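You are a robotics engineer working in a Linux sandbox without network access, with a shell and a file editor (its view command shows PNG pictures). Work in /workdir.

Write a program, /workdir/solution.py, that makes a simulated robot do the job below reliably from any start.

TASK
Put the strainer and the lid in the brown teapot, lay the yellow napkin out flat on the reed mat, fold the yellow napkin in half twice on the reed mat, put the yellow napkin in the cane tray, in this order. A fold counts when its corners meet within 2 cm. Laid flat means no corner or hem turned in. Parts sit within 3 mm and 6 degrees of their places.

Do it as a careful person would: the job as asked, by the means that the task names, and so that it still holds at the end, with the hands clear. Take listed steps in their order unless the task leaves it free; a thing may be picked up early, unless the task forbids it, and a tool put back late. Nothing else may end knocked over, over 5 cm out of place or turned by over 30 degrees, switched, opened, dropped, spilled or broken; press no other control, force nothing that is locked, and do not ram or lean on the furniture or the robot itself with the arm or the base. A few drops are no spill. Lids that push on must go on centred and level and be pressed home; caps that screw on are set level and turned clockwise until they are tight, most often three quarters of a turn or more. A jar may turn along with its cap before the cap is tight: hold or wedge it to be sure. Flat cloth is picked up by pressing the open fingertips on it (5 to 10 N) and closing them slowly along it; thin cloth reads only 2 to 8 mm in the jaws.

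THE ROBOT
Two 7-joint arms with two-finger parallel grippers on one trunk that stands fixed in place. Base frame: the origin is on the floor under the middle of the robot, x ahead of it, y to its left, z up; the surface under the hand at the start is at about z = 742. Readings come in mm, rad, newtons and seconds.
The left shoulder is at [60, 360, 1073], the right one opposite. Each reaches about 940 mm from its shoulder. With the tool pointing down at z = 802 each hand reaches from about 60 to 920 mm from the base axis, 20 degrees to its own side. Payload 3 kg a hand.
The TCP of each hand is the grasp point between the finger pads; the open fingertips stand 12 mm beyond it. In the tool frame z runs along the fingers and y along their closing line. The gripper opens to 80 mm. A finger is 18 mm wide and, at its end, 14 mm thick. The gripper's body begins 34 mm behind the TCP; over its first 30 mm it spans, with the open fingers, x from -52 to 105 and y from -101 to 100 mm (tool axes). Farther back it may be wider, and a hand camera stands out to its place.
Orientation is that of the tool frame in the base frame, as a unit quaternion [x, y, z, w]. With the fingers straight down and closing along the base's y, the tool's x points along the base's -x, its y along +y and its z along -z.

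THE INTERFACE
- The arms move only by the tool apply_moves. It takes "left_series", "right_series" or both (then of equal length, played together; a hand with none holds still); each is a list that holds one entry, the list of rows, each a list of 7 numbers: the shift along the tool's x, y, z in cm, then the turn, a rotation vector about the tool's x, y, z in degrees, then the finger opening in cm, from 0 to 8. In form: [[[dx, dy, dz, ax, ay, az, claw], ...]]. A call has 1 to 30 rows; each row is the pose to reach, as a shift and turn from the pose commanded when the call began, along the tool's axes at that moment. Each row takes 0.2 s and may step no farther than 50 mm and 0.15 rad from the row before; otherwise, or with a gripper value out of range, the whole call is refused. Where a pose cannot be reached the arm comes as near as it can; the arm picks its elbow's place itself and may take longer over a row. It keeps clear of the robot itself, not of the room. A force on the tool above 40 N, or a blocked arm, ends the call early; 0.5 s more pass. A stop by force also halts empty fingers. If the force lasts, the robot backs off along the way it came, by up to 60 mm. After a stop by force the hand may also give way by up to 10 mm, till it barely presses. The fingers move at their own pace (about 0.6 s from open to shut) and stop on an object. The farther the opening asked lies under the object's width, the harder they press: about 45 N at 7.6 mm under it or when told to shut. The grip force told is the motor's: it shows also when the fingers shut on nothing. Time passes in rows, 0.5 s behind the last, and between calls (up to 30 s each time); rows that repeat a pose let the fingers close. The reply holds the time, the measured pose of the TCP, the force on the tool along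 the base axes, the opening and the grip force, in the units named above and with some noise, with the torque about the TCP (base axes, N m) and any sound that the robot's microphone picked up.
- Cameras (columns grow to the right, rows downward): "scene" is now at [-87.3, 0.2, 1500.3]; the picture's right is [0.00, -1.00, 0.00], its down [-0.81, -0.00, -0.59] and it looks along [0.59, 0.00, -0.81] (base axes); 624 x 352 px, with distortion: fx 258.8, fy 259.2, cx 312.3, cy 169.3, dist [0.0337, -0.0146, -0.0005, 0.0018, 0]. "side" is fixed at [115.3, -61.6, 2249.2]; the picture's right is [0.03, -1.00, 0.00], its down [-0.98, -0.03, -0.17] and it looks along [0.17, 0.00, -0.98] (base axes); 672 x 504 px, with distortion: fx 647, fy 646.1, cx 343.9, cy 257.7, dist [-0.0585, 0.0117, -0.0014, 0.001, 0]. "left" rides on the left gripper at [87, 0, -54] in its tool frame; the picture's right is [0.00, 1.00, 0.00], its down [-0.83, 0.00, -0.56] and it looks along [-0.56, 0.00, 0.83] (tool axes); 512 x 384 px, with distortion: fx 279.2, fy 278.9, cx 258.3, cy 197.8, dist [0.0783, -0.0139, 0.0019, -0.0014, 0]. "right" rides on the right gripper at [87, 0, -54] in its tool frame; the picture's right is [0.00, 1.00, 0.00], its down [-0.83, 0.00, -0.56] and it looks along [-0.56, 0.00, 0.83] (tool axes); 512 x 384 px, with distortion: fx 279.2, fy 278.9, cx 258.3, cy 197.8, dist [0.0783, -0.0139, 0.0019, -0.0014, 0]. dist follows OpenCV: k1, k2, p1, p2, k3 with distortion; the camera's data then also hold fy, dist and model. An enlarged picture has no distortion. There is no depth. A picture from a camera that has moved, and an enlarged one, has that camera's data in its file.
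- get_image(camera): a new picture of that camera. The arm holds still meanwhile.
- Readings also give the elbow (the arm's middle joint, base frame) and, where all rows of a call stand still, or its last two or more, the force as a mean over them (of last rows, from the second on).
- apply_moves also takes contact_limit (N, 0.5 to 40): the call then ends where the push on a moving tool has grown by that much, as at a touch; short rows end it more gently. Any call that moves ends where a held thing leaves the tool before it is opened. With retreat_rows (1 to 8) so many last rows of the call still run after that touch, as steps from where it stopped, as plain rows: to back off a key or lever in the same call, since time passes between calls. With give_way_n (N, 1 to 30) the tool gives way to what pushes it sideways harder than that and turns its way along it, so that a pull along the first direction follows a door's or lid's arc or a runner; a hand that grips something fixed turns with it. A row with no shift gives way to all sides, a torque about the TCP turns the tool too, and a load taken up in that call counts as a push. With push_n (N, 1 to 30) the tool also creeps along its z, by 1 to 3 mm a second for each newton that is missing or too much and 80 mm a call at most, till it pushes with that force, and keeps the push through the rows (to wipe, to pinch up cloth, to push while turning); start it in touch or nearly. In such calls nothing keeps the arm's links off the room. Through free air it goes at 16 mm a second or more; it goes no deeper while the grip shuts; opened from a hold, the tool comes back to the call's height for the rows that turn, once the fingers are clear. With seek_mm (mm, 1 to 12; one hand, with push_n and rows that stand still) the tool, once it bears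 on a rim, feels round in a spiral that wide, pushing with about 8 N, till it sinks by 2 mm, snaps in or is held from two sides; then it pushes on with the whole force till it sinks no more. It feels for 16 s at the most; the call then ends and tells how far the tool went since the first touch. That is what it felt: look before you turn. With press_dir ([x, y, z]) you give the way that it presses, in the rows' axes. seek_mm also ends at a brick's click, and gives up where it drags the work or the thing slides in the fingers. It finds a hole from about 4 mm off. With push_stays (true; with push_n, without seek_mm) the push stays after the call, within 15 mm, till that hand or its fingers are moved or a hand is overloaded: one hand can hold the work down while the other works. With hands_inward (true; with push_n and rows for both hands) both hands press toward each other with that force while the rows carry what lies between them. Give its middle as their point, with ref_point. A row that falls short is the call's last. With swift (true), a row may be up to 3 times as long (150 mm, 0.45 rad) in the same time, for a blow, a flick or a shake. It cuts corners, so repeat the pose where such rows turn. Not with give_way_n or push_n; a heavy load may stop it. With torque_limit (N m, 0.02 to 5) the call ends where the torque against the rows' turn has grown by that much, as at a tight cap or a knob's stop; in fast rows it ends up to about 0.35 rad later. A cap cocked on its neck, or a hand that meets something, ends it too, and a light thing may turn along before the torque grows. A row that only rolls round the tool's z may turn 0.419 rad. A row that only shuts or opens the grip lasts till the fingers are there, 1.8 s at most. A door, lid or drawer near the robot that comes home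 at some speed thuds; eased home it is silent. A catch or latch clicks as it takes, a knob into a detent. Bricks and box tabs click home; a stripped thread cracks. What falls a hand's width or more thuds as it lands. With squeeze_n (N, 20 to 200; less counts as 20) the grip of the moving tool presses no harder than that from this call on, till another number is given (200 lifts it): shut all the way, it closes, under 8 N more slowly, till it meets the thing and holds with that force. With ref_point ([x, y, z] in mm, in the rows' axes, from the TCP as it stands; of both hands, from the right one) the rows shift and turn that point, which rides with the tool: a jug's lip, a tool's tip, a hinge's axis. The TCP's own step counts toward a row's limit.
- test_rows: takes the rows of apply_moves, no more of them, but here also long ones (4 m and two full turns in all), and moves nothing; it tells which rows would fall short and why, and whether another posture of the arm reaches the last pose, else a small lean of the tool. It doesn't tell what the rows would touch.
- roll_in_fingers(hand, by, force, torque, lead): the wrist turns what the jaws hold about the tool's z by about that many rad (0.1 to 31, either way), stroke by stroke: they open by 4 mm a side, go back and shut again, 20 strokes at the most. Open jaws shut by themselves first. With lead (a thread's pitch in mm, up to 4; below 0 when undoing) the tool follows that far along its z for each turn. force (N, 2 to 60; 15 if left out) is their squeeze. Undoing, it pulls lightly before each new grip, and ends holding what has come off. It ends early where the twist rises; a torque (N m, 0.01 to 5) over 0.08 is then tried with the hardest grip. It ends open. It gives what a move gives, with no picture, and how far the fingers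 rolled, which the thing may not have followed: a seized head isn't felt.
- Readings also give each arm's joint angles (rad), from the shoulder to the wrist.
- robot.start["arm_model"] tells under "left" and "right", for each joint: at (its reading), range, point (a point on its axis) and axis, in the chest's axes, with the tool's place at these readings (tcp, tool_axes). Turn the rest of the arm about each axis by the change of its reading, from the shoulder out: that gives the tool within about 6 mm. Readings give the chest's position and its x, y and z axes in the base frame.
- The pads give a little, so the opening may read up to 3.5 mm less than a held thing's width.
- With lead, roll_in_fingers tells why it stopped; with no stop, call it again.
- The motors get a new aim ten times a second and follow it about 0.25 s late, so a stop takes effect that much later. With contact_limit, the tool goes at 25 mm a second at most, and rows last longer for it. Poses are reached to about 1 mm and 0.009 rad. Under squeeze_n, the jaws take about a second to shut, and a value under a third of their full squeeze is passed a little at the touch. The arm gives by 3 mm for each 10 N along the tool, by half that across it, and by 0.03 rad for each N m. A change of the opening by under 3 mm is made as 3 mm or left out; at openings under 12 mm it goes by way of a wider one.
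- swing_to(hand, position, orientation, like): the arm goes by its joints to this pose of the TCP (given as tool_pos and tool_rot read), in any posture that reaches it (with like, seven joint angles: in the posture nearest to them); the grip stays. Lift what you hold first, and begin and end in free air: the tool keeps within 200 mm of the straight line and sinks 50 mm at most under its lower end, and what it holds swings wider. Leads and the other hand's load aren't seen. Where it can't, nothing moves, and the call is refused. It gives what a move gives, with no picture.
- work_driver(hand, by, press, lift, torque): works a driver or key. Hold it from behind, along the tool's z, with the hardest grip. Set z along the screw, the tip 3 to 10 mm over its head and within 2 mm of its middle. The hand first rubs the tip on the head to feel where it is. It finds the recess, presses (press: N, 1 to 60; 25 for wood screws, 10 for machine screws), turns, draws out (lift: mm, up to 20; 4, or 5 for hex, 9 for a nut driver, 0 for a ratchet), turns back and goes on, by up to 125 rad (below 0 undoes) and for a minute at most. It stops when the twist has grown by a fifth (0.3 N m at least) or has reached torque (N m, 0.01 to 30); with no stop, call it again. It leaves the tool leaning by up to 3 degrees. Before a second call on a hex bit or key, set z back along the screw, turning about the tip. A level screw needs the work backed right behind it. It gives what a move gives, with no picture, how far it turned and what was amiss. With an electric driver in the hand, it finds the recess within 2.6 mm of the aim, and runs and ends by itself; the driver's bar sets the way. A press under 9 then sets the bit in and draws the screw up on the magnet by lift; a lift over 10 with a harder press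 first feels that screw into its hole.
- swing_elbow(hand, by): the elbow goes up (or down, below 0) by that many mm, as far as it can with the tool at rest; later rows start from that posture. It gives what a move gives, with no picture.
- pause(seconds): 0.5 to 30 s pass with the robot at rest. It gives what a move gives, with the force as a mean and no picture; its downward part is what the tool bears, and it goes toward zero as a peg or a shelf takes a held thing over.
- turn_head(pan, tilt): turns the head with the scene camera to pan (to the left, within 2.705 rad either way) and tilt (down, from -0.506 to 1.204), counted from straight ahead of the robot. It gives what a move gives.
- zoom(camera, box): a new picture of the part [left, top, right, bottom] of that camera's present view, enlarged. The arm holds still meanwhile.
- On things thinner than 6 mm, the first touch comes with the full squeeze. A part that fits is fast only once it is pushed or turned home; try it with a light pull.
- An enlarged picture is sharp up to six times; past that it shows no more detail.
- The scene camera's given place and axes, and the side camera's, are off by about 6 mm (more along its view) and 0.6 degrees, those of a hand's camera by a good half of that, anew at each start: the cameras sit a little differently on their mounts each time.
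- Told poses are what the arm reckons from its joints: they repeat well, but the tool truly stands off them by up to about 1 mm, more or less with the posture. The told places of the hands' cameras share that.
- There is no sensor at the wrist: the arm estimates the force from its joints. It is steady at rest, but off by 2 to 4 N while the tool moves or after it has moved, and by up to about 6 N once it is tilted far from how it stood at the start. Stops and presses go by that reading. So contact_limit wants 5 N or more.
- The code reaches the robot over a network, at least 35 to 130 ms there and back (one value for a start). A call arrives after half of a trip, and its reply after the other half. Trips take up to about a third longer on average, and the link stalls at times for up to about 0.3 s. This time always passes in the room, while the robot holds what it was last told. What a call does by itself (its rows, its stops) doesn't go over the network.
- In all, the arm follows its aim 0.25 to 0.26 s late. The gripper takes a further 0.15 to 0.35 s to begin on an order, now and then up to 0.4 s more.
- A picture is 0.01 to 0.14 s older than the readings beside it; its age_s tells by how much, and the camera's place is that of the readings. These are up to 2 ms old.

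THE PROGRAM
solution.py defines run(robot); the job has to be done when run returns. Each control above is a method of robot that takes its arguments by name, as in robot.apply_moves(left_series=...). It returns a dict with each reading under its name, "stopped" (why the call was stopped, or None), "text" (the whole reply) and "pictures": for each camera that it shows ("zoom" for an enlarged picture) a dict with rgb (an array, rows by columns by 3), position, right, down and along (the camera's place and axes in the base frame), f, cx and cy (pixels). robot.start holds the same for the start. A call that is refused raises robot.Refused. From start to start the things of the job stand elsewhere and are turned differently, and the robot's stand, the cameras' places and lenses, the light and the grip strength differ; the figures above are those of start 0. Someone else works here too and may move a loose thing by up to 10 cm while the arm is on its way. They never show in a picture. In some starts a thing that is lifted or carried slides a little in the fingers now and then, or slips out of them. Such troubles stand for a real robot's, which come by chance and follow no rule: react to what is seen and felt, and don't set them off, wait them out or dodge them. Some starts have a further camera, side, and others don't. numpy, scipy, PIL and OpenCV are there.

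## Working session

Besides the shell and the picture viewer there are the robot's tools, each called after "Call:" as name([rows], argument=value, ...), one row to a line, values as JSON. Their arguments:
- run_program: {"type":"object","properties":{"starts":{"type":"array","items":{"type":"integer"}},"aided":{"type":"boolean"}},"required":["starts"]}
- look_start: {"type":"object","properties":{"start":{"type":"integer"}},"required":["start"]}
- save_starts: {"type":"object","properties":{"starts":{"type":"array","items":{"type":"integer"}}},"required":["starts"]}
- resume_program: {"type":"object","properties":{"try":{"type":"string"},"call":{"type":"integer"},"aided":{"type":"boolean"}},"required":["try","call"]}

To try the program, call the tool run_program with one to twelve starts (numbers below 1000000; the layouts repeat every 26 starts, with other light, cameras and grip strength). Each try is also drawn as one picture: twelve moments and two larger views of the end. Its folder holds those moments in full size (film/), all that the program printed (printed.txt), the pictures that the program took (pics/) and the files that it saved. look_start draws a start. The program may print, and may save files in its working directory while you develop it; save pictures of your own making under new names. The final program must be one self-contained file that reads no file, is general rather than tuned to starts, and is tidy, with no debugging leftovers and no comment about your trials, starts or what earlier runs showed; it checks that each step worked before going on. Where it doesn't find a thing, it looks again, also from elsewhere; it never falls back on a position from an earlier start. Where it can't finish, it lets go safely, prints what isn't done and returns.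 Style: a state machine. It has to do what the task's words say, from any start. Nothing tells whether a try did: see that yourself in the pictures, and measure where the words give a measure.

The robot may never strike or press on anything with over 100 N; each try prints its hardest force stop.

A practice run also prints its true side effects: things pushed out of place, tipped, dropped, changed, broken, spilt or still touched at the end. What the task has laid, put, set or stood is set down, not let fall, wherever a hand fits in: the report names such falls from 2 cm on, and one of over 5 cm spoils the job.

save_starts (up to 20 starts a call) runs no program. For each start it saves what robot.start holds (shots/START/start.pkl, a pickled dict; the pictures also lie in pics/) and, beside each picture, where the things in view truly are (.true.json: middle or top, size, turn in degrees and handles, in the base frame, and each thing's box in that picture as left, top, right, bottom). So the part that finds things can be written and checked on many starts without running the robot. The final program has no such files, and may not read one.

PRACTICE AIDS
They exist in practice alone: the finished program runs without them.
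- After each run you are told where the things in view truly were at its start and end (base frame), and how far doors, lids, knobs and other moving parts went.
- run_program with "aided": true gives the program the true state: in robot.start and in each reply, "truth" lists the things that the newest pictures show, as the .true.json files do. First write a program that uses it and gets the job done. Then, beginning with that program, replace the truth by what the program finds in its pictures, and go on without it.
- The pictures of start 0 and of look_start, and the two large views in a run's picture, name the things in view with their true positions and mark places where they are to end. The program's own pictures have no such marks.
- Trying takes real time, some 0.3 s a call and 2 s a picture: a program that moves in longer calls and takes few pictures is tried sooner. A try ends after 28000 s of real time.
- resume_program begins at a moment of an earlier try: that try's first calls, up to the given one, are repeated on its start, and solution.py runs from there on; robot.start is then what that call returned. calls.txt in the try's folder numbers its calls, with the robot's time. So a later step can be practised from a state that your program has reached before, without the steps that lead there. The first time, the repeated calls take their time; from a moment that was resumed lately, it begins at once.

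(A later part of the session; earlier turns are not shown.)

```bash
cd /workdir/dev; cat p_cloth.py
```

```text
# ---------------------------------------------------------------- laying the napkin out

CLOTH = 1.5               # mm that one layer stands over the surface
PINCH = 44.0              # opening from which the fingers gather one layer
# Where and how a hand stands on the cloth; out points to the corner that it gathers, if any.
Grip = namedtuple("Grip", "spot yaw tilt claw out", defaults=(PINCH, np.zeros(2)))
# An end of a stretch of edge to hang the napkin by: a "corner", a "tip" or a point of a "hem".
End = namedtuple("End", "point kind")
# The two hands in a line through the middle, this far apart, with the fingers tilted toward each other.
Pair = namedtuple("Pair", "middle angle span tilt")


def moved(pair, by):
    return pair._replace(middle=pair.middle + by)


def blend(first, second, share):
    return Pair(*(a + share * (b - a) for a, b in zip(first, second)))


class ClothWork:
    """What the hands do with cloth."""

    def see_napkin(self):
        for place in self.table.places(self.napkin_at):
            for _ in range(3):
                hand = self.eyes.go_over(at(place, MAT_Z))
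                napkin = self.table.napkin_in(self.eyes.close_up(hand, at(place, MAT_Z), 250), place, 280)
                if not napkin.found:
                    break
                place = self.napkin_at = napkin.middle
                if napkin.whole:
                    return napkin
        raise Stuck("the napkin was not found")

    def work_place(self, room=42):
        """The part of the mat that both hands reach best, no farther than room from its middle."""
        return np.clip([560.0, 0.0], self.table.mat - (room, 0), self.table.mat + room)

    def tilt_to_reach(self, hand, spot, yaw, wanted=0):
        tilts = sorted(range(-40, 21, 2), key=lambda tilt: abs(tilt - wanted))
        return max(tilts, key=lambda tilt: min(self.arms.spare(hand, at(spot, 755), tool(yaw, tilt)), 0))

    def touch(self, grip, above=0.0):
        """The TCP with the fingertips that far above one layer of cloth."""
        return at(grip.spot, self.table.floor(grip.spot) + CLOTH + fingertip_drop(tool(grip.yaw, grip.tilt), 0) + above)

    def approach(self, grips):
        """The ways from free air down to just above the cloth."""
        gap = grips["left"].spot - grips["right"].spot if len(grips) == 2 else np.zeros(2)
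        apart = at(unit(gap), 0) * np.clip(340 - np.linalg.norm(gap), 0, 200) / 2
        ways = {}
        for hand, grip in grips.items():
            rotation, high = tool(grip.yaw, grip.tilt), self.touch(grip, 135) + SIDE[hand] * apart
            ways[hand] = [To(high, self.arms.leaned(hand, high, rotation), grip.claw),
                          To(self.touch(grip, 28), rotation), To(self.touch(grip, 4), step=12)]
        return ways

    def possible(self, ways):
        """True if the ways have room and the arms can go them."""
        return all(self.table.has_room(p, r) for poses in self.arms.trace(ways).values() for p, r, _ in poses) \
            and self.arms.clear(ways)

    def press(self, grips):
        """Presses the fingertips lightly on the cloth and tells at what heights they bear."""
        self.arms.move({h: [To(self.touch(grip, -2), step=3)] for h, grip in grips.items()})
        return {h: self.arms.pose(h)[0][2] for h in grips}

    def lift(self, ways, **options):
        """Slack cloth can feel as if it had left the fingers, so a stopped first lift is taken up again."""
        return self.arms.move(ways, **options) or self.arms.move(ways, **options)

    def pinch(self, grips):
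        """Gathers the top layer at the grips and lifts it a little. True if every hand has cloth."""
        arms = self.arms
        if not arms.move(self.approach(grips)):
            return False
        z = {h: bearing - 1.1 - 1.5 * min(self.misses, 2) for h, bearing in self.press(grips).items()}
        arms.move({h: [To(at(g.spot, z[h]), claw=0.0), To(at(g.spot - g.out * g.claw / 2, z[h]), step=12)] for h, g in grips.items()})
        arms.move({h: [To()] for h in grips})
        self.lift({h: [To(at(arms.aim[h][0], z[h] + 40), step=14)] for h in grips})
        self.misses = 0 if all(arms.opening(h) > 0.8 for h in grips) else self.misses + 1
        return not self.misses

    def put_down(self, hands):
        """Lowers whatever cloth the hands have and lets it go."""
        arms = self.arms
        hands = [h for h in hands if arms.claw[h] == 0]
        if hands:
            spots = {h: arms.aim[h][0][:2] for h in hands}
            arms.move({h: [To(at(p, self.table.floor(p) + 26 + 14 * self.table.in_tray(p, 30)), step=35)] for h, p in spots.items()})
            arms.move({h: [To(claw=PINCH), To()] for h in hands})
            self.napkin_at = np.mean(list(spots.values()), 0)

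    def pair_stop(self, pair, above, claw=0.0, step=35.0):
        """A stop for both hands with the fingertips that far above what the cloth lies on."""
        stops = {}
        for hand in HANDS:
            spot = pair.middle + SIDE[hand] * along(pair.angle) * pair.span / 2
            z = self.table.floor(spot) + above
            rotation = self.arms.leaned(hand, at(spot, z + FINGERTIP), tool(pair.angle + 90 + 90 * SIDE[hand], pair.tilt), 8)
            stops[hand] = To(at(spot - FINGERTIP * rotation[:2, 2], z + fingertip_drop(rotation, claw)), rotation, claw, step)
        return stops

    def pair_approach(self, pair, claw):
        """The stops from free air down to just above the cloth."""
        return [self.pair_stop(pair._replace(span=340), 125, claw, 45), self.pair_stop(pair, 80, claw, 45),
                self.pair_stop(pair, 32, claw), self.pair_stop(pair, 6, claw, 14)]

    @staticmethod
    def joined(stops):
        return {hand: [stop[hand] for stop in stops] for hand in HANDS}

    def slide_ways(self, middle, angle, by, turn_by, step):
        """The ways to slide the napkin under both hands, pressed on it about that middle; None if there are none."""
        for span, tilt in ((215, 0), (175, 8), (135, 14)):
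            pair = Pair(middle + along(angle) * (215 - span) / 2 * (turn_by == 0), angle, span, tilt)
            end = pair._replace(middle=pair.middle + by, angle=angle + turn_by)
            pairs = [blend(pair, end, share) for share in np.linspace(0, 1, 3 + int(abs(turn_by) / 15))]
            stops = self.pair_approach(pair, 14.0) + [self.pair_stop(pair, CLOTH - 1.3, 14.0, 3)]
            stops += [self.pair_stop(p, CLOTH - 1.3, 14.0, step) for p in pairs[1:]] + [self.pair_stop(pairs[-1], 30, 14.0, 15)]
            if self.possible(self.joined(stops)):
                return self.joined(stops)
        return None

    def slide(self, middle, angle, by, turn_by=0.0, step=14.0):
        ways = self.slide_ways(middle, angle, by, turn_by, step)
        if ways is None or not self.arms.move(ways):
            return False
        self.napkin_at = self.napkin_at + by
        return True


class SpreadStates(ClothWork):
    """The napkin is hung by one point or by a stretch of its edge and drawn out onto the mat."""

    def spread(self):
        self.undo("lay the napkin out flat")
        self.napkin = self.see_napkin()
        return self.smooth if self.napkin.area > 0.84 * NAPKIN ** 2 else self.choose_hanging

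    def choose_hanging(self):
        self.count("spreading the napkin", 30)
        napkin = self.napkin
        self.cures[:] = 0
        self.stalls = 0 if napkin.area > self.widest + 2500 else self.stalls + 1
        self.widest = max(self.widest, napkin.area)
        if self.held and self.stalls < 4 or napkin.area > 0.45 * NAPKIN ** 2 and self.stalls == 0:
            for _, first, second in sorted(self.stretches(napkin), key=lambda found: -found[0])[:7]:
                for grips, ways, ends in self.lay_plans(napkin, first, second):
                    if self.possible({h: way + ways[h] for h, way in self.approach(grips).items()}):
                        self.plan = grips, ways, ends
                        return self.lay
        self.stalls, self.widest = 0, 0.0
        return self.drag

    def drag(self):
        """Hangs the napkin by one corner and draws it out lengthwise, so that further corners show."""
        arms, napkin, table = self.arms, self.napkin, self.table
        corners = [c for c in napkin.corners if c.checked > 0.04 and not self.was_held(c.tip)]
        tips = sorted(napkin.edge[napkin.tips()], key=lambda p: -dist(p, napkin.middle) + self.chance.normal(0, 12))
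        spots = [(c.tip, c.inward) for c in sorted(corners, key=lambda c: -c.checked)] + [(p, napkin.inward(p)) for p in tips]
        for tip, inward in spots:
            spot = tip + (28 + 12 * min(self.misses, 3)) * inward
            hand = HANDS[int(arms.spare("left", at(spot, 755), tool(0)) < -30)]
            start = np.array([min(self.work_place()[0], 600), max(table.mat[1] - 150, -230 if hand == "left" else -500)])
            path = [at(start + (0, y), z) for y, z in ((0, 1140), (110, 1070), (260, 900), (370, 790), (430, 761))]
            yaw, last = min(((heading(inward) + 90 + k, k) for k in (0, 180)), key=lambda y: max(
                abs(arms.roll(hand, spot, y[0])), abs(arms.roll(hand, path[0], y[1])), abs(arms.roll(hand, path[-1], y[1]))))
            grip = Grip(spot, yaw, self.tilt_to_reach(hand, spot, yaw))
            if not table.has_room(self.touch(grip), tool(yaw, grip.tilt)):
                continue
            aside = self.eyes.parked(other(hand), max((spot, path[0], path[-1]), key=lambda p: -SIDE[hand] * p[1]))
            arms.travel({hand: self.approach({hand: grip})[hand][0], other(hand): aside})
            way = [To(p, arms.leaned(hand, p, tool(y))) for p, y in zip([at(spot, 980)] + path, [yaw] + 5 * [last])]
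            laid = self.pinch({hand: grip}) and arms.move({hand: way[:2]}, rest=2) and arms.move({hand: way[2:]})
            self.put_down([hand])
            if laid:
                self.napkin_at, self.held = start + (0, 240), [start + (0, 440)]
            return self.spread
        raise Stuck("the napkin lies where no hand can take it")

    def was_held(self, point):
        return any(dist(point, held) < 60 for held in self.held)

    def stretches(self, napkin):
        """Stretches of edge to hang the napkin by, with the cloth to their left, as (merit, end, end)."""
        edge, count, hems = napkin.edge, len(napkin.edge), napkin.hems()
        corners = [c for c in napkin.corners if c.checked > 0.045]
        ends = [End(c.tip, "corner") for c in corners]
        ends += [End(p, "tip") for p in edge[napkin.tips()] if all(dist(p, c.tip) > 30 for c in corners)]
        pairs = [(a, b) for a in ends for b in ends if 185 < dist(a.point, b.point) < 335]
        for corner in corners:
            for leg, order in zip(corner.legs, (1, -1)):
                if len(leg) > 140:
                    pairs.append((End(corner.tip, "corner"), End(leg[np.clip(len(leg) - 30, 130, 235)], "hem"))[::order])
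        for a, b in pairs:
            length, off = dist(a.point, b.point), (edge - a.point) @ across(unit(b.point - a.point))
            i, j = (np.linalg.norm(edge - end.point, axis=1).argmin() for end in (a, b))
            between = (i + np.arange((j - i) % count)) % count
            if off[between].min() < -28 or off.max() < 70 or len(between) > 1.5 * length:
                continue
            held = sum(self.was_held(end.point) for end in (a, b))
            merit = 170 * hems[between].mean() + sum({"corner": 55, "hem": 35, "tip": 0}[end.kind] for end in (a, b))
            merit += -0.45 * abs(length - 285) + off.min().clip(-60) + 0.1 * off.max() + (0, 10, -200)[held]
            yield merit + self.chance.normal(0, 1 + 18 * self.stalls), a, b

    def lay_plans(self, napkin, first, second):
        """The ways to take this stretch with both hands and lay it, the handiest first."""
        direction = unit(second.point - first.point)
        inward, spots = across(direction), []
        for end, toward in ((first, direction), (second, -direction)):
            spots.append((end.point + {"corner": 21 * (toward + inward), "hem": 16 * inward,
                                       "tip": 24 * napkin.inward(end.point)}[end.kind], end.kind, -unit(toward + inward)))
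        options = []
        for left, right in (spots, spots[::-1]):
            angle = 90 + wrap(heading(left[0] - right[0]) - 90)
            far = np.sign(inward @ along(angle - 90))
            for wanted in (0, 14) if dist(left[0], right[0]) > 200 else (14, 20):
                grips = {}
                for hand, (spot, kind, out) in zip(HANDS, (left, right)):
                    yaw = angle - 90 - SIDE[hand] * (90 + 45 * far * (kind != "hem"))
                    grips[hand] = Grip(spot, yaw, self.tilt_to_reach(hand, spot, yaw, wanted), PINCH, out * (kind == "corner"))
                if abs(angle - 90) < 112:
                    options.append((abs(angle - 90) + wanted, grips, far, wanted))
        for _, grips, far, wanted in sorted(options, key=lambda option: option[0]):
            yield (grips, *self.lay_ways(grips, far, wanted))

    def lay_ways(self, grips, far, tilt):
        """From the grips up to the hang and down onto the mat; far tells on which side the cloth trails."""
        left, right = (grips[h].spot - grips[h].out * PINCH / 2 for h in HANDS)
        angle, span, place = 90 + wrap(heading(left - right) - 90), dist(left, right), self.work_place()
        depth = 35.0 if any(g.out.any() for g in grips.values()) else 18.0
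        hang, x_end = MAT_Z + NAPKIN - depth, place[0] - far * (NAPKIN / 2 - depth)
        x_start = np.clip(place[0] + 220 * far, 310, 810)
        turns = np.linspace([*(left + right) / 2, MAT_Z + 160, angle], [x_start, place[1], MAT_Z + 345, 90], 5)
        stops = [(v[:3], v[3], 49.0) for v in turns] + [(np.array([x, place[1], z]), 90, step) for x, z, step in (
            (x_start, hang + 22, 20), (x_start - 90 * far, hang - 40, 38), (x_end + 110 * far, MAT_Z + 90, 38),
            (x_end + 40 * far, MAT_Z + 30, 38))]
        ways, ends = {}, {}
        for hand, grip in grips.items():
            yaw, spot = grip.yaw - angle + 90, np.array([x_end, place[1] + SIDE[hand] * span / 2])
            ends[hand] = end = Grip(spot, yaw, self.tilt_to_reach(hand, spot, yaw, tilt), PINCH, turn(UP, 90 - angle)[:2, :2] @ grip.out)
            points = [(middle + SIDE[hand] * at(along(a), 0) * span / 2, a, step) for middle, a, step in stops]
            ways[hand] = [To(p, self.arms.leaned(hand, p, tool(a - 90 + yaw, tilt)), step=step) for p, a, step in points]
            ways[hand].append(To(self.touch(end, 3), tool(yaw, end.tilt), step=15))
        return ways, ends

    def lay(self):
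        arms, (grips, ways, ends) = self.arms, self.plan
        self.held = [grip.spot for grip in grips.values()]
        if not (self.pinch(grips) and arms.move(ways)):
            self.put_down(HANDS)
            return self.spread
        z = self.press(ends)
        arms.move({h: [To(at(g.spot, z[h] - (0.8 if g.out.any() else -3)), claw=PINCH + 8),
                       To(at(g.spot + g.out * (PINCH / 2 + 4), z[h] - (0.8 if g.out.any() else -3)), step=9)] for h, g in ends.items()})
        self.napkin_at, self.held = self.work_place(), [g.spot + 30 * g.out for g in ends.values()]
        return self.spread

    def smooth(self):
        """Works on the worst corner or hem until the napkin lies flat, square and well within the mat."""
        self.count("smoothing the napkin", 50)
        flaws, leeway = self.napkin.flaws(), self.tries["smoothing the napkin"] / 6
        excess = np.array([flaw.size for flaw in flaws]) - 1.5 * self.cures - leeway
        self.quad, self.worst = np.array([flaw.point for flaw in flaws[::2]]), int(excess.argmax())
        self.flaw = flaws[self.worst]
        astray = not self.table.on_mat(self.quad, 2 * leeway - 2).all() or dist(self.quad.mean(0), self.work_place()) > 70
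        if excess.max() > 0:
            cures = (self.iron, self.comb) if self.flaw.size < 5 + 4 * (self.worst % 2) else (self.comb, self.iron)
            cure = (*cures, *cures, self.lay_again)[self.cures[self.worst]]
            return self.centre if astray and cure == self.iron else cure
        if astray:
            return self.centre
        if self.slackest()[0] > 1.5 * self.tries["drawing the napkin taut"]:
            return self.tauten
        self.done("lay the napkin out flat")
        return self.fold_once

    def slackest(self):
        """By how many mm the side or diagonal that is most amiss is too short, and the corners at its ends."""
        quad = self.quad
        sides = [(NAPKIN - 6 - dist(quad[k], quad[k - 1]), [k, k - 1]) for k in range(4)]
        diagonals = [((dist(*quad[1 - k::2]) - dist(*quad[k::2])) / 2 - 3, [k + 2, k]) for k in range(2)]
        return max(sides + diagonals)

    def tauten(self):
        """Draws those two corners apart, a little too far, since the cloth springs back."""
        self.count("drawing the napkin taut", 20)
        slack, ends = self.slackest()
        spots = [corner + 40 * unit(self.quad.mean(0) - corner) for corner in self.quad[ends]]
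        for left, right in sorted((spots, spots[::-1]), key=lambda hands: hands[1][1] - hands[0][1]):
            pair = Pair((left + right) / 2, 90 + wrap(heading(left - right) - 90), dist(left, right), 0)
            wide = pair._replace(span=pair.span + slack + 13)
            ways = self.joined(self.pair_approach(pair, 14.0) + [self.pair_stop(p, -1, 14.0, 3) for p in (pair, wide)]
                               + [self.pair_stop(wide, 30, 14.0, 10)])
            if self.possible(ways):
                self.arms.move(ways)
                break
        return self.spread

    def lay_again(self):
        """Has the napkin hung by the corners that lie well."""
        self.held, self.stalls, self.widest = [self.flaw.point] * 2, 0, 0.0
        return self.choose_hanging

    def crosswise(self):
        """The heading of the line from the napkin's right side to its left."""
        return heading(self.quad[2:].sum(0) - self.quad[:2].sum(0))

    def centre(self):
        """Draws the napkin by its leading end to where it is worked on."""
        middle, angle = self.quad.mean(0), self.crosswise()
        by, forward = self.work_place() - middle, along(angle - 90)
        lead = 85 * forward * (unit(by) @ forward)
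        drawn = abs(90 - angle) > 10 and self.slide(middle + lead, angle, by + turn(UP, 90 - angle)[:2, :2] @ lead - lead, 90 - angle) \
            or self.slide(middle + lead, angle, by) or self.slide(middle, 90.0, by)
        return self.spread if drawn else self.lay_again

    def comb(self):
        """Slides the flawed end past the mat's edge, to be drawn back over it, which opens what is tucked under."""
        flaw, middle, angle = self.flaw, self.quad.mean(0), self.crosswise()
        sign = np.sign(flaw.outward[0])
        edge = self.table.mat[0] + sign * (MAT_HALF + 32 + min(flaw.size, 45))
        by = np.array([edge - flaw.point[0], self.work_place()[1] - middle[1]])
        if abs(flaw.outward[0]) < 0.4 or not self.slide(middle + 25 * sign * along(angle - 90), angle, by, step=25):
            return self.turn_round
        self.quad = self.quad + by
        self.cures[self.worst] += 1
        self.arms.travel({h: To(self.arms.raised(h, SAFE_HEIGHT)) for h in HANDS})
        return self.centre

    def turn_round(self):
        """Turns the napkin a quarter, so that the flaw comes to the near end."""
        middle, quarter = self.quad.mean(0), int(np.sign(self.flaw.outward[1]))
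        by = 90 * quarter + 90 - self.crosswise()
        if self.flaw.outward[0] > -0.4 and any(
                self.slide(middle, angle - by / 2, self.work_place() - middle, by) for angle in (90, 105, 75)):
            self.cures = np.roll(self.cures, 2 * quarter)
        else:
            self.cures[self.worst] += 1
        return self.spread

    def iron(self):
        """One hand holds the napkin down while the other strokes the flaw outward."""
        arms, (point, direction, _) = self.arms, self.flaw
        start = point - direction * min(2 * dist(point, self.napkin.nearest(point)) + 55, 130)
        end, angle = point + 18 * direction, heading(direction)
        inward = unit(self.napkin.middle - start - 60 * direction)
        for hand, distance in product(HANDS[::1 if direction[1] > 0 else -1], (175, 200) if self.worst % 2 else (185, 230, 270)):
            anchor = start + distance * inward
            grips = {hand: Grip(start, angle + 180, min(self.tilt_to_reach(hand, p, angle + 180) for p in (start, end)), 0.0),
                     other(hand): Grip(anchor, angle, self.tilt_to_reach(other(hand), anchor, angle))}
            ways = self.approach(grips)
            finish = {hand: [To(self.touch(grips[hand]._replace(spot=end)))], other(hand): []}
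            if self.possible({h: ways[h] + finish[h] for h in HANDS}):
                if arms.move(ways):
                    z = self.press(grips)[hand] + (1.1 if self.cures[self.worst] < 2 else 0.3)
                    arms.move({other(hand): [To(self.touch(grips[other(hand)], -4.5))],
                               hand: [To(at(start, z + 1)), To(at(start, z)), To(at(end, z), step=14), To(at(end, z + 25), claw=14.0)]})
                break
        self.cures[self.worst] += 1
        return self.spread
```

```bash
cd /workdir/dev; cat p_shapes.py p_outline.py
```

```text
# ---------------------------------------------------------------- seeing rigid things

# A level edge: points about its middle, their outward normals, and a shade that rises across it.
Shape = namedtuple("Shape", "points normals shade")


def blueness(rgb):
    return (rgb[..., 2] - rgb[..., 0]) / (rgb.mean() + 10)


def brightness(rgb):
    return np.sqrt(rgb.mean(-1) / (rgb.mean() + 10))


def darkness(rgb):
    return -3 * brightness(rgb)


def not_brown(rgb):
    light = np.log(rgb + 8)
    return 2 * (light[..., 1] - light[..., 0])


def circle(radius, shade):
    normals = along(np.arange(0, 360, 4.0)).T
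    return Shape(radius * normals, normals, shade)


def rectangle(size, shade):
    normals = along(np.repeat([0, 90, 180, 270], 40)).T
    slide = np.tile(np.linspace(-0.85, 0.85, 40), 4)[:, None] * normals[:, ::-1]
    return Shape((normals + slide) * size / 2, normals, shade)


def turned(shape, yaw):
    rotation = turn(UP, yaw)[:2, :2]
    return Shape(shape.points @ rotation.T, shape.normals @ rotation.T, shape.shade)


def match(plan, shape):
    """For each place in the plan, the share of the shape's edge that is seen when it is put there."""
    slope = np.array(np.gradient(cv2.GaussianBlur(shape.shade(plan.rgb), (0, 0), 1.0)))
    slope *= cv2.erode(plan.seen.astype(np.uint8), np.ones((5, 5))) / (np.linalg.norm(slope, axis=0) + 0.04)
    cells = np.round(shape.points / plan.scale).astype(int)
    half = np.abs(cells).max()
    kernels = np.zeros((2, 2 * half + 1, 2 * half + 1), np.float32)
    for kernel, part in zip(kernels, shape.normals.T):
        np.add.at(kernel, tuple((cells + half).T), part / len(cells))
    return sum(cv2.filter2D(s, -1, k, borderType=cv2.BORDER_CONSTANT) for s, k in zip(slope, kernels))


def best_place(plan, score):
    return plan.points(np.unravel_index(score.argmax(), score.shape)[::-1]), float(score.max())


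def edge_pixels(view, shape, middle, reach):
    """Where the shade rises most within reach of each point of the shape: the pixels and whose they are."""
    steps = np.linspace(-reach, reach, 41)
    probes = middle[:2] + shape.points[:, None] + steps[:, None] * shape.normals[:, None]
    uv = view.pixels(np.dstack([probes, np.full(probes.shape[:2], middle[2])])).astype(np.float32)
    rise = gaussian_filter1d(cv2.remap(shape.shade(view.rgb), uv[..., 0], uv[..., 1], cv2.INTER_LINEAR), 2.0, order=1)
    rise *= ((uv > 1) & (uv < view.size - 2)).all((1, 2))[:, None]
    top = rise.max(1)
    index = np.flatnonzero((top > 0.3 * np.percentile(top, 85)) & (top > 0) & (np.abs(rise.argmax(1) - 20) < 18))
    weight = np.maximum(rise[index] - 0.7 * top[index, None], 0) * (np.abs(np.arange(41) - rise[index].argmax(1)[:, None]) < 7)
    return (uv[index] * weight[..., None]).sum(1) / weight.sum(1)[:, None], index


def edge_misses(view, pixels, shape, index, middle):
    return ((view.on_plane(pixels, middle[2]) - middle[:2] - shape.points[index]) * shape.normals[index]).sum(1)


def fit_circle(view, shape, middle, give):
    """The circle's middle, its height free by about give mm, and the share of its edge that fits."""
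    guess = middle = np.array(middle, float)
    for reach in (5.0, 2.5):
        pixels, index = edge_pixels(view, shape, middle, reach)
        if len(index) < 12:
            return middle, 0.0
        fit = least_squares(lambda m: np.r_[edge_misses(view, pixels, shape, index, m), (m[2] - guess[2]) / give],
                            middle, loss="cauchy", f_scale=0.5)
        middle = fit.x
    return middle, float((np.abs(fit.fun[:-1]) < 0.8).sum() / len(shape.points))


def find_rectangle(view, shape, near, half, yaws):
    """The middle and yaw of the rectangle, and the share of its edge that is seen."""
    plan = Plan(view, near, half, near[2], 5.0)
    (middle, share), yaw = max(((best_place(plan, match(plan, turned(shape, yaw))), yaw) for yaw in yaws),
                               key=lambda found: found[0][1])
    return at(middle, near[2]), yaw, share


def calibrate(views, shape, middle, yaw):
    """Fits the mat's place and the mounting errors of both hand cameras to the mat's edges in all views."""
    likely = np.r_[np.tile([2.5, 2.5, 4.5, 0.22, 0.22, 0.22], 2), np.full(3 * len(views), 0.6)]

    def mounts(x):
        return {"left": x[3:9], "right": x[9:15]}

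    def corrected(x):
        return [view.remounted(mounts(x)[hand] + np.r_[sway, 0, 0, 0])
                for (hand, view), sway in zip(views, x[15:].reshape(-1, 3))]

    def misses(x):
        return np.concatenate([edge_misses(view, pixels, turned(shape, x[2]), index, at(x, middle[2])) / 1.5
                               for view, (pixels, index) in zip(corrected(x), edges) if len(index)])

    x = np.r_[middle[:2], yaw, np.zeros(len(likely))]
    for reach in (22.0, 7.0):
        edges = [edge_pixels(view, turned(shape, x[2]), at(x, middle[2]), reach) for view in corrected(x)]
        x = least_squares(lambda v: np.r_[np.arctan(misses(v)), v[3:] / likely], x).x
    return x[:2], mounts(x), float(np.mean(np.abs(misses(x)) < 0.7))


# ---------------------------------------------------------------- seeing the napkin

NAPKIN = 290.0
HEM_INSET = 28.0          # mm between a hem and the check line beside it
# Where the edge should be, the way out from there, and by how many mm it falls shorter than a flat edge may.
Flaw = namedtuple("Flaw", "point outward size")


def tint(rgb):
    """Red over green and green over blue, as logarithms: shading drops out of both."""
    light = np.log(rgb + 4)
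    return light[..., :2] - light[..., 1:]


def disc(radius):
    return cv2.getStructuringElement(cv2.MORPH_ELLIPSE, (2 * int(radius) + 1,) * 2)


def line_through(points):
    """A point of the line that fits best, and its direction from the first point to the last."""
    middle = points.mean(0)
    direction = np.linalg.svd(points - middle, full_matrices=False)[2][0]
    return middle, direction * np.sign(direction @ (points[-1] - points[0]))


def crossing(one, other):
    (p, d), (q, e) = one, other
    return p + d * ((q - p) @ across(e)) / (d @ across(e))


class Corner:
    """A tip of the outline with the two stretches of edge that leave it, one point a millimetre."""

    def __init__(self, tip, legs, directions, checked):
        self.tip, self.legs, self.directions, self.checked = tip, legs, directions, checked
        self.inward = unit(directions[0] + directions[1])


class Outline:
    """The napkin in a plan: its edge (one point a millimetre, anticlockwise), check lines and corners."""

    def __init__(self, plan, on_cane):
        self.plan = plan
        red, yellow = np.moveaxis(cv2.GaussianBlur(tint(plan.rgb), (0, 0), 0.7), -1, 0)
        pure = ((yellow > np.where(on_cane, 0.66, 0.56)) & (red > 0.03) & (red < 0.25) & plan.seen).astype(np.uint8)
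        pure = cv2.morphologyEx(pure, cv2.MORPH_OPEN, disc(2 / plan.scale))
        cloth = np.where(on_cane, yellow > 0.58, (yellow + 2 * red > 0.55) & (yellow > 0.22))
        cloth &= plan.seen & (cv2.dilate(pure, disc(9 / plan.scale)) > 0)
        cloth = cv2.morphologyEx(cloth.astype(np.uint8), cv2.MORPH_CLOSE, disc(2 / plan.scale))
        rims = cv2.findContours(cloth, cv2.RETR_EXTERNAL, cv2.CHAIN_APPROX_NONE)[0]
        rim = max(rims, key=cv2.contourArea, default=None)
        self.area = 0.0 if rim is None else cv2.contourArea(rim) * plan.scale ** 2
        self.found = self.area > 3000
        if not self.found:
            return
        self.mask = cv2.drawContours(np.zeros_like(cloth), [rim], -1, 1, -1)
        self.whole = bool(cv2.erode(plan.seen.astype(np.uint8), disc(3), borderValue=0)[self.mask > 0].all())
        self.middle = plan.points(np.argwhere(self.mask)[:, ::-1]).mean(0)
        self.lines = ((red - np.median(red[self.mask > 0])) * cv2.erode(self.mask, disc(2))).astype(np.float32)
        edge = gaussian_filter1d(plan.points(rim[:, 0]), 1.5, axis=0, mode="wrap")
        if cv2.contourArea(edge.astype(np.float32), True) < 0:
            edge = edge[::-1]
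        edge = np.r_[edge, edge[:1]]
        walked = np.r_[0, np.cumsum(np.linalg.norm(np.diff(edge, axis=0), axis=1))]
        self.edge = np.stack([np.interp(np.arange(int(walked[-1])), walked, c) for c in edge.T], -1)
        self.corners = self.find_corners()

    def sample(self, image, points):
        uv = self.plan.pixels(points).astype(np.float32).reshape(-1, np.shape(points)[-2], 2)
        return cv2.remap(image, uv[..., 0], uv[..., 1], cv2.INTER_LINEAR).reshape(np.shape(points)[:-1])

    def bends(self, reach):
        """The turn of the edge at each point, in degrees; positive where it juts out."""
        ahead, behind = np.roll(self.edge, -reach, 0) - self.edge, self.edge - np.roll(self.edge, reach, 0)
        return wrap(np.degrees(np.arctan2(ahead[:, 1], ahead[:, 0]) - np.arctan2(behind[:, 1], behind[:, 0])))

    def line_beside(self, start, direction, inward, length):
        """How plainly a check line runs beside this stretch of edge, as it does beside a hem."""
        steps, depths = np.arange(5.0, length, 2), np.arange(10, 46)
        best, inset = 0.0, 0
        for slant in np.linspace(-0.12, 0.12, 5):
            deep = depths[:, None] + slant * (steps - steps.mean())
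            strips = [self.sample(self.lines, start + steps[:, None] * direction + (deep + shift)[..., None] * inward)
                      for shift in (-7, 0, 7)]
            crest = np.percentile(strips[1], 25, axis=1) - np.maximum(*(np.median(s, axis=1) for s in strips[::2]))
            if crest.max() > best:
                best, inset = crest.max(), depths[crest.argmax()]
        return best * np.interp(abs(inset - HEM_INSET), (5, 12), (1, 0))

    def find_corners(self):
        count, sharp, gentle = len(self.edge), self.bends(16), np.abs(self.bends(18))
        corners = []
        for i in np.flatnonzero((sharp > 45) & (sharp >= maximum_filter1d(sharp, 31, mode="wrap"))):
            legs, lines = [], []
            for sign in (1, -1):
                index = (i + sign * np.arange(min(300, count // 2))) % count
                kink = gentle[index] * (np.arange(len(index)) > 26)
                first = int(np.argmax(kink > 24)) if (kink > 24).any() else len(index) - 1
                legs.append(self.edge[index[:first + int(np.argmax(kink[first:first + 22])) + 1]])
                lines.append(line_through(legs[-1][5:45]))
            directions = [line[1] for line in lines]
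            square = abs(directions[0] @ directions[1]) < 0.35
            tip = crossing(*lines) if square else self.edge[i]
            checked = min(self.line_beside(tip, directions[k], directions[1 - k], min(len(legs[k]), 55)) for k in (0, 1))
            corners.append(Corner(tip, legs, directions, checked if square and dist(tip, self.edge[i]) < 10 else 0.0))
        return corners

    def tips(self):
        """The places on the edge where it juts out."""
        bends = self.bends(30)
        return np.flatnonzero((bends > 22) & (bends >= maximum_filter1d(bends, 41, mode="wrap")))

    def hems(self):
        """For each point of the edge, whether it runs straight with a check line beside it."""
        count, straight = len(self.edge), np.abs(self.bends(24)) < 28
        plain = np.zeros(count, bool)
        for i in np.flatnonzero(straight)[::8]:
            index = np.arange(i - 22, i + 23) % count
            middle, direction = line_through(self.edge[index])
            plain[index] |= self.line_beside(middle - 25 * direction, direction, across(direction), 46) > 0.045
        return plain

    def box(self):
        """The middle of the smallest rectangle round it, and its short and long side as vectors."""
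        points = cv2.boxPoints(cv2.minAreaRect(self.edge.astype(np.float32))).astype(float)
        return (points.mean(0), *sorted([points[1] - points[0], points[2] - points[1]], key=np.linalg.norm))

    def quad(self):
        """The four corners that the sides point to, anticlockwise, whatever became of the tips."""
        box = cv2.boxPoints(cv2.minAreaRect(self.edge.astype(np.float32))).astype(float)
        box = box[np.argsort([heading(p - self.middle) for p in box])]
        for _ in range(3):
            sides = []
            for a, b in zip(box, np.roll(box, -1, 0)):
                direction = unit(b - a)
                share, off = (self.edge - a) @ direction / dist(a, b), (self.edge - a) @ across(direction)
                near = (np.abs(share - 0.5) < 0.33) & (np.abs(off) < 45)
                sides.append(line_through(self.edge[near][np.argsort(share[near])]) if near.sum() > 20 else (a, direction))
            box = np.array([crossing(sides[k - 1], sides[k]) for k in range(4)])
        return box

    def lengthwise(self):
        """Its corners as near right, far right, far left and near left, with a long side leading from the first."""
        quads = [np.roll(self.quad(), k, 0) for k in range(4)]
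        quad = max(quads, key=lambda q: (dist(q[0], q[1]) > 0.75 * NAPKIN, q[1, 0] - q[0, 0]))
        tips = [min((c.tip for c in self.corners), key=lambda tip: dist(tip, p), default=p) for p in quad]
        return np.array([tip if dist(tip, p) < 16 else p for tip, p in zip(tips, quad)])

    def hem_course(self, a, b):
        """Where the hem from a to b should run, going by the check line beside it, and by how much the edge falls short."""
        direction, steps, depths = unit(b - a), np.arange(-9.0, dist(a, b) + 9, 3), np.arange(-25.0, 60)
        probes = a + steps[:, None, None] * direction + depths[:, None] * across(direction)
        lines = median_filter(self.sample(self.lines, probes), (9, 1)) * (np.abs(depths - HEM_INSET) < 19)
        powers, weights = np.vander(steps / NAPKIN - 0.5, 4), lines.max(1).clip(0, 0.08) * 12
        fit = least_squares(lambda c: np.r_[weights * (powers @ c - depths[lines.argmax(1)]), c[:3] / 40],
                            [0, 0, 0, HEM_INSET], loss="cauchy", f_scale=2.0)
        margins = powers @ fit.x - depths[(self.sample(self.mask, probes) | (depths > 58)).argmax(1)]
        inset = np.clip(np.percentile(margins, 75), HEM_INSET - 3, HEM_INSET + 3)
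        course = a + steps[:, None] * direction + (powers @ fit.x - inset)[:, None] * across(direction)
        return course, inset - margins * (np.median(weights) > 0.3)

    def flaws(self):
        """What is amiss at each corner (near right, far right, far left, near left) and along the hem after it."""
        quad = self.quad()
        quad = np.roll(quad, -int(np.argmin(quad.sum(1))), 0)
        courses, shortfalls = zip(*(self.hem_course(a, b) for a, b in zip(quad, np.roll(quad, -1, 0))))
        quad = np.array([crossing(line_through(courses[k - 1][-8:]), line_through(courses[k][:8])) for k in range(4)])
        missing = [max(-cv2.pointPolygonTest(self.edge.astype(np.float32), p.tolist(), True), 0) for p in quad]
        flaws = []
        for k, (corner, course) in enumerate(zip(quad, courses)):
            clear = np.all([np.linalg.norm(course - quad[i], axis=1) > 15 + 1.5 * missing[i] for i in range(4)], 0)
            shortfall = gaussian_filter1d(shortfalls[k], 1.0) * clear
            flaws.append(Flaw(corner, unit(corner - self.middle), missing[k] - 10))
            flaws.append(Flaw(course[shortfall.argmax()], -across(unit(course[-1] - course[0])), shortfall.max() - 10))
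        return flaws

    def inward(self, tip):
        return unit(self.edge[np.linalg.norm(self.edge - tip, axis=1) < 40].mean(0) - tip)

    def nearest(self, point):
        return self.edge[np.argmin(np.linalg.norm(self.edge - point, axis=1))]
```

```bash
cd /workdir/dev; cat p_eyes.py p_teapot.py
```

```text
# ---------------------------------------------------------------- the table and what stands on it

TABLE_Z, MAT_Z, TRAY_Z, TRAY_RIM_Z = 740.0, 742.0, 745.0, 760.0
MAT_HALF = 220.0
TRAY_SIZE = np.array([360.0, 220.0])
MAT = rectangle(np.full(2, 2 * MAT_HALF), blueness)
TRAY = rectangle(TRAY_SIZE, blueness)

# A round thing shows an edge this high over its foot, and is brown or not at the probe's radius.
Round = namedtuple("Round", "edge height probe brown")
MOUTH = Round(circle(26.2, brightness), 77.0, 30.0, True)
SEATED_LID = Round(circle(30.3, darkness), 9.0, 21.0, True)
KNOB = Round(circle(6.0, not_brown), 33.0, 14.0, True)
# A part is gripped this high over its foot, from this opening to this width; seated, its foot is at this z.
Part = namedtuple("Part", "name look height grip claw width seat")
STRAINER = Part("strainer", Round(circle(23.0, brightness), 55.0, 26.0, False), 57.0, 53.0, 80.0, 57.8, 780.0)
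LID = Part("lid", Round(circle(30.3, not_brown), 9.0, 21.0, True), 33.0, 30.5, 50.0, 17.0, 830.0)


def find_round(view, thing, near, half, floor, apart_from=None, least=0.45):
    """The foot of the round thing within half of near, or None; floor gives the height under a place."""
    plan = Plan(view, near, half + 36, floor(near) + thing.height, max(half / 220, 0.7))
    score = match(plan, thing.edge)
    if apart_from is not None:
        score[np.linalg.norm(plan.grid - apart_from, axis=-1) < 70] = 0
    for _ in range(4):
        spot, matched = best_place(plan, score)
        score[np.linalg.norm(plan.grid - spot, axis=-1) < 15] = 0
        middle, fitted = fit_circle(view, thing.edge, at(spot, floor(spot) + thing.height), 0.1)
        ring = np.c_[middle[:2] + thing.probe * thing.edge.normals, np.full(len(thing.edge.normals), middle[2])]
        uv = np.clip(view.pixels(ring), 0, view.size - 1).astype(int)
        brown = np.percentile(not_brown(view.rgb[uv[:, 1], uv[:, 0]]), 30) < -0.2
        if (matched + fitted) / 2 > least and brown == thing.brown:
            return middle - thing.height * UP
    return None


class Eyes:
    """Takes the hand cameras over the table and corrects their pictures."""

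    SIGHT_LINE = unit([-0.46, 0.0, 0.89])  # in the tool frame, through a part of the picture clear of the fingers

    def __init__(self, arms):
        self.arms = arms
        self.errors = {camera: np.zeros(6) for camera in (*HANDS, "scene")}
        self.gains = {camera: np.ones(3) for camera in self.errors}  # they make the mat look grey
        self.lens, self.mount = {}, {}
        for hand in HANDS:
            position, rotation = arms.pose(hand)
            self.lens[hand] = lens = View(arms.robot.start["pictures"][hand])
            self.mount[hand] = (lens.position - position) @ rotation, lens.axes @ rotation

    def view(self, camera):
        picture = self.arms.call("get_image", camera=camera)["pictures"][camera]
        return View(picture, self.gains[camera]).remounted(self.errors[camera])

    def close_up(self, hand, middle, half):
        """An enlarged view of the square about the middle."""
        position, rotation = self.arms.pose(hand)
        lens = copy.copy(self.lens[hand])
        lens.position, lens.axes = position + rotation @ self.mount[hand][0], self.mount[hand][1] @ rotation.T
        uv = np.clip(lens.pixels(middle + half * np.array([[1, 1, 0], [1, -1, 0], [-1, 1, 0], [-1, -1, 0]])), 0, lens.size)
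        if np.ptp(uv, axis=0).min() < 40:
            return self.view(hand)
        reply = self.arms.call("zoom", camera=hand, box=[int(v) for v in (*uv.min(0), *uv.max(0))])
        return View(reply["pictures"]["zoom"], self.gains[hand]).remounted(self.errors[hand])

    def station(self, hand, target, yaw, distance):
        """The pose from which the camera looks at the target as steeply as the arm allows."""
        hinge = at(-across(along(self.arms.bearing(hand, target))), 0)
        stops = []
        for lean in sorted(range(-24, 49, 3), key=abs):
            rotation = turn(hinge, lean) @ tool(yaw, -27)
            stops.append(To(target - rotation @ (self.mount[hand][0] + distance * self.SIGHT_LINE), rotation, 80.0))
        return min(stops, key=lambda stop: max(abs(self.arms.spare(hand, *stop[:2]) - 125), 110))

    def parked(self, hand, clear_of):
        """A pose on the hand's own side, well away from that place."""
        return To(np.array([600.0, SIDE[hand] * max(440, SIDE[hand] * clear_of[1] + 430), 960.0]), tool(-30 * SIDE[hand]), 80.0)

    def go_over(self, target, hand=None, yaw=0.0, distance=430.0):
        """Brings a camera over the target and tells whose it is."""
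        hand = hand or HANDS[int(target[1] < -30)]
        stop = self.station(hand, target, yaw, distance)
        self.arms.travel({hand: stop, other(hand): self.parked(other(hand), stop.position)})
        return hand


class Stuck(Exception):
    """The job cannot go on."""


class Table:
    """Where the mat, the tray and the teapot are."""

    def __init__(self, arms, eyes):
        self.arms, self.eyes = arms, eyes
        self.mat = self.tray = self.pot = None
        self.tray_yaw = 0.0

    def find_mat(self):
        """Finds the mat, and by its edges and its colour sets the hand cameras right."""
        yaws = range(-12, 13, 3)
        for pan, tilt in ((None, None), (0.0, 0.85), (-0.4, 0.75), (0.4, 0.75)):
            if pan is not None:
                self.arms.travel({h: self.eyes.parked(h, [0, 250 * SIDE[h]]) for h in HANDS})
                self.arms.call("turn_head", pan=pan, tilt=tilt)
            middle, _, share = find_rectangle(self.eyes.view("scene"), MAT, at([650, 0], MAT_Z), np.array([550, 750]), yaws)
            if share < 0.55:
                continue
            views = [(h, self.eyes.view(self.eyes.go_over(middle, h, yaw)))
                     for h, yaw in (("right", 0), ("right", 90), ("left", -90), ("left", 0))]
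            middle, yaw, _ = find_rectangle(views[0][1], MAT, middle, 320, yaws)
            self.mat, errors, share = calibrate(views, MAT, middle, yaw)
            if share > 0.8:
                self.eyes.errors.update(errors)
                for hand, view in views:
                    plan = Plan(view, self.mat, 200, MAT_Z, 4.0)
                    red, yellow = np.median(tint(plan.rgb[plan.seen]), 0)
                    self.eyes.gains[hand] = np.exp([-red, 0.0, yellow])
                return
        raise Stuck("the reed mat was not found")

    def find_tray(self):
        """Finds the cane tray beside the mat, and the teapot by its mouth or by what is in it."""
        for shift, yaw in (((0, -350), 90), ((-30, -350), 0), ((-70, -480), 0)):
            near = at(self.mat + shift, TRAY_RIM_Z)
            view = self.eyes.view(self.eyes.go_over(near, "right", yaw))
            middle, self.tray_yaw, share = find_rectangle(view, TRAY, near, 330, range(-30, 31, 3))
            self.tray = middle[:2]
            pot = self.pot_in(view, self.tray, 300)
            self.pot = self.pot if pot is None else pot
            if share > 0.4 and self.pot is not None:
                return
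        raise Stuck("the cane tray with the teapot was not found")

    def pot_in(self, view, near, half):
        for thing, z in ((STRAINER.look, STRAINER.seat), (MOUTH, TRAY_Z)):
            foot = find_round(view, thing, near, half, lambda _: z)
            if foot is not None:
                return foot[:2]
        return None

    def in_tray(self, points, margin=0.0):
        local = (np.asarray(points)[..., :2] - self.tray) @ turn(UP, self.tray_yaw)[:2, :2]
        return (np.abs(local) < TRAY_SIZE / 2 + margin).all(-1)

    def on_mat(self, points, margin=0.0):
        return (np.abs(np.asarray(points)[..., :2] - self.mat) < MAT_HALF + margin).all(-1)

    def floor(self, spot):
        return MAT_Z if self.on_mat(spot, 8) else TRAY_Z if self.in_tray(spot) else TABLE_Z

    def has_room(self, position, rotation):
        """True if the gripper's body keeps clear of the table and the teapot."""
        lowest = position[2] + min(rotation[2] @ (x, y, -34) for x in (-52, 105) for y in (-101, 101))
        x, y, _ = (at(self.pot, position[2] + 34) - position) @ rotation
        return lowest > MAT_Z and np.hypot(max(-52 - x, x - 105, 0), max(abs(y) - 101, 0)) >= np.interp(lowest, (830, 850, 875), (98, 45, 0))

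    def places(self, first):
        """Where to look for a thing: where it was last, then all over the table."""
        shifts = ((70, 340), (0, 0), (0, -350), (250, 300), (-100, 430), (250, -100))
        return ([] if first is None else [first[:2]]) + [self.mat + shift for shift in shifts]

    def napkin_in(self, view, near, half, scale=1.0):
        plan = Plan(view, near, half, self.floor(near) + 1, scale)
        return Outline(plan, self.in_tray(plan.grid, 12))


# ---------------------------------------------------------------- the strainer and the lid

class TeapotStates:
    """The left hand fetches a part to the mat, the right hand seats it in the teapot."""

    LOW_CARRY = 16.0

    def find_part(self):
        self.count("finding the " + self.part.name, 10)
        for place in self.table.places(self.spot):
            view = self.eyes.view(self.eyes.go_over(at(place, MAT_Z)))
            self.spot = find_round(view, self.part.look, place, 330, self.table.floor, self.table.pot)
            if self.spot is not None:
                self.note_clutter(view, place)
                return self.pick_part
        raise Stuck(f"the {self.part.name} was not found standing on the table")

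    def note_clutter(self, view, place):
        """Notes what a carried part has to keep clear of, as (point, room, height)."""
        napkin = self.table.napkin_in(view, place, 380, 2.0)
        lid = find_round(view, LID.look, place, 330, self.table.floor, self.table.pot) if self.part is STRAINER else None
        if napkin.found:
            self.napkin_at = napkin.middle
            self.clutter["napkin"] = [(point, 45.0, 65.0) for point in napkin.edge[::15]]
        if lid is not None:
            self.clutter["lid"] = [(lid[:2], 85.0, LID.height)]

    def lift_over(self, points):
        """How high a part has to be carried along these points."""
        heights = [height for things in self.clutter.values() for point, room, height in things
                   if np.linalg.norm(points - point, axis=1).min() < room]
        return self.LOW_CARRY + max(heights + [TRAY_RIM_Z - TABLE_Z] * int(self.table.in_tray(points, 35).any()), default=0.0)

    def grasp_point(self, spot, rotation):
        return spot + (self.part.grip - 6) * UP - 6 * rotation[:, 2] + 6 * rotation[2, 0] * rotation[:, 0]

    def choose_hand(self):
        """The right hand, held as the teapot needs it, if it reaches the part so; else the left."""
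        rotation = self.arms.leaned("right", at(self.table.pot, 840), tool(90))
        if self.arms.spare("right", self.grasp_point(self.spot, rotation), rotation) > 0:
            return "right", rotation
        bearing = self.arms.bearing("left", self.spot)
        options = [tool(bearing)] + [tool(bearing - 180, -tilt) for tilt in range(4, 49, 2)]
        return "left", next((r for r in options if self.arms.spare("left", self.grasp_point(self.spot, r), r) > -6), options[-1])

    def pick_part(self):
        self.count("gripping the " + self.part.name, 14)
        arms, part = self.arms, self.part
        self.hand, rotation = hand, _ = self.choose_hand()
        hover, back = self.grasp_point(self.spot, rotation) - 75 * rotation[:, 2], -rotation[:, 2]
        above = at(hover, max(hover[2], SAFE_HEIGHT))
        arms.travel({hand: To(above, arms.leaned(hand, above, rotation), part.claw),
                     other(hand): self.eyes.parked(other(hand), self.spot)})
        arms.move({hand: [To(hover, rotation)]}, rest=1)
        seen = self.see_part(hand, 75)
        if seen is None:
            return self.find_part
        moved, self.spot = dist(seen, self.spot), seen
        if moved > 25:
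            return self.pick_part
        grasp = self.grasp_point(seen, rotation)
        grasp += at(unit(back[:2]), 0) * np.clip(-arms.spare(hand, grasp, rotation) - 18, 0, 14)
        arms.move({hand: [To(grasp + 30 * back, step=25)]})
        arrived = arms.move({hand: [To(grasp, step=5)]}, contact_limit=7)
        still = self.see_part(hand, 45, least=0.26)
        if arrived and still is not None and dist(still, seen) < 8:
            offset = seen - arms.pose(hand)[0]
            self.foot = offset - rotation[:, 1] * (offset @ rotation[:, 1])
            arms.move({hand: [To(claw=0.0), To()]}, squeeze_n=25)
            if self.holds_part():
                return self.seat_part if hand == "right" else self.set_part_on_mat
        self.let_part_go()
        return self.pick_part

    def on_pot(self, spot):
        return dist(spot[:2], self.table.pot) < 30

    def see_part(self, hand, half, **options):
        view = self.eyes.close_up(hand, self.spot + self.part.look.height * UP, half)
        if self.on_pot(self.spot):
            return self.lid_on_pot(view)
        return find_round(view, self.part.look, self.spot, half, self.table.floor, self.table.pot, **options)

    def lid_on_pot(self, view):
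        """The foot of the lid on the teapot, by its knob or else by its rim."""
        found = (find_round(view, look, self.table.pot, 25, lambda _: LID.seat, least=least) for look, least in ((KNOB, 0.6), (SEATED_LID, 0.35)))
        return next((foot for foot in found if foot is not None), None)

    def holds_part(self):
        return abs(self.arms.opening(self.hand) - self.part.width) < 3

    def let_part_go(self):
        position, rotation = self.arms.aim[self.hand]
        self.arms.move({self.hand: [To(claw=self.part.claw), To(), To(position - 70 * rotation[:, 2], step=25)]}, squeeze_n=200)

    def carry(self, *feet, step=28.0, **options):
        """Takes the part's foot through these points. True if it is still in the fingers."""
        self.arms.move({self.hand: [To(foot - self.foot, step=step) for foot in feet]}, **options)
        self.spot = self.arms.pose(self.hand)[0] + self.foot
        return self.holds_part()

    def part_slipped(self):
        self.arms.move({self.hand: [To(self.arms.shifted(self.hand, 50 * UP), step=25)]}, squeeze_n=200)
        return self.check_seat if dist(self.spot[:2], self.table.pot) < 90 else self.find_part

    def set_part_on_mat(self):
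        """Puts the part down where both hands reach it."""
        def way(goal):
            return np.linspace(start[:2], goal, 25)

        start = self.spot
        goals = [self.table.mat + (x, y) for x in range(-150, 151, 30) for y in range(-60, 151, 30)]
        goal = min(goals, key=lambda g: dist(g, (590, -20)) + 3 * self.lift_over(way(g)) + 30 * self.lift_over(g[None]))
        height = TABLE_Z + self.lift_over(way(goal))
        if not (self.carry(at(start[:2] + 5 * unit(goal - start[:2]), height), step=12)
                and self.carry(at(goal, height), at(goal, MAT_Z + 13))
                and self.carry(at(goal, MAT_Z - 5), step=4, contact_limit=5)):
            return self.part_slipped
        self.let_part_go()
        self.spot = at(goal, MAT_Z)
        return self.pick_part

    def seat_part(self):
        """Carries the part low to the teapot, looks at its mouth, and lowers the part until it bears."""
        part, table = self.part, self.table
        start, over = self.spot, (825.0 if part is STRAINER else STRAINER.seat + STRAINER.height) + 20
        gate = table.pot + unit(start[:2] - table.pot) * min(210, dist(start[:2], table.pot))
        low = max(TABLE_Z + self.lift_over(np.linspace(start[:2], gate, 25)), start[2] + self.LOW_CARRY)
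        if not (self.carry(at(start, low), step=12) and self.carry(at(gate, low), at(gate, over))):
            return self.part_slipped
        for _ in range(2):
            if not self.carry(at(table.pot + (0, 50), over), rest=1):
                return self.part_slipped
            pot = table.pot_in(self.eyes.close_up("right", at(table.pot, over - 22), 60), table.pot, 60)
            if pot is None:
                break
            table.pot = pot
            if not self.carry(at(pot, over - 2), step=20):
                return self.part_slipped
            self.arms.settle("right")
            aim = self.arms.aim["right"][0] + self.foot
            if not self.carry(at(aim, part.seat - 6), step=5, contact_limit=6):
                return self.part_slipped
            if -4 < self.spot[2] - part.seat < (20 if part is STRAINER else 4.5):
                self.let_part_go()
                return self.check_seat
            if not self.carry(at(aim, over), step=12):
                return self.part_slipped
        return self.put_part_back if self.carry(at(table.pot + (0, 210), over)) else self.part_slipped

    def put_part_back(self):
        following = self.set_part_on_mat()
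        self.table.find_tray()
        return following

    def check_seat(self):
        table = self.table
        view = self.eyes.close_up(self.eyes.go_over(at(table.pot, 840), "right", 90, 170), at(table.pot, 840), 70)
        ring = find_round(view, STRAINER.look, table.pot, 70, lambda _: STRAINER.seat)
        if self.part is STRAINER and ring is not None:
            table.pot, self.part = ring[:2], LID
            self.spot = None
            self.clutter.pop("lid", None)
            self.done("put the strainer in the teapot")
            return self.find_part
        lid = self.lid_on_pot(view) if self.part is LID and ring is None else None
        if lid is None:
            return self.find_part
        if dist(lid[:2], table.pot) > 2.6:
            self.spot = lid
            return self.pick_part
        self.done("put the lid on the teapot")
        return self.spread
```

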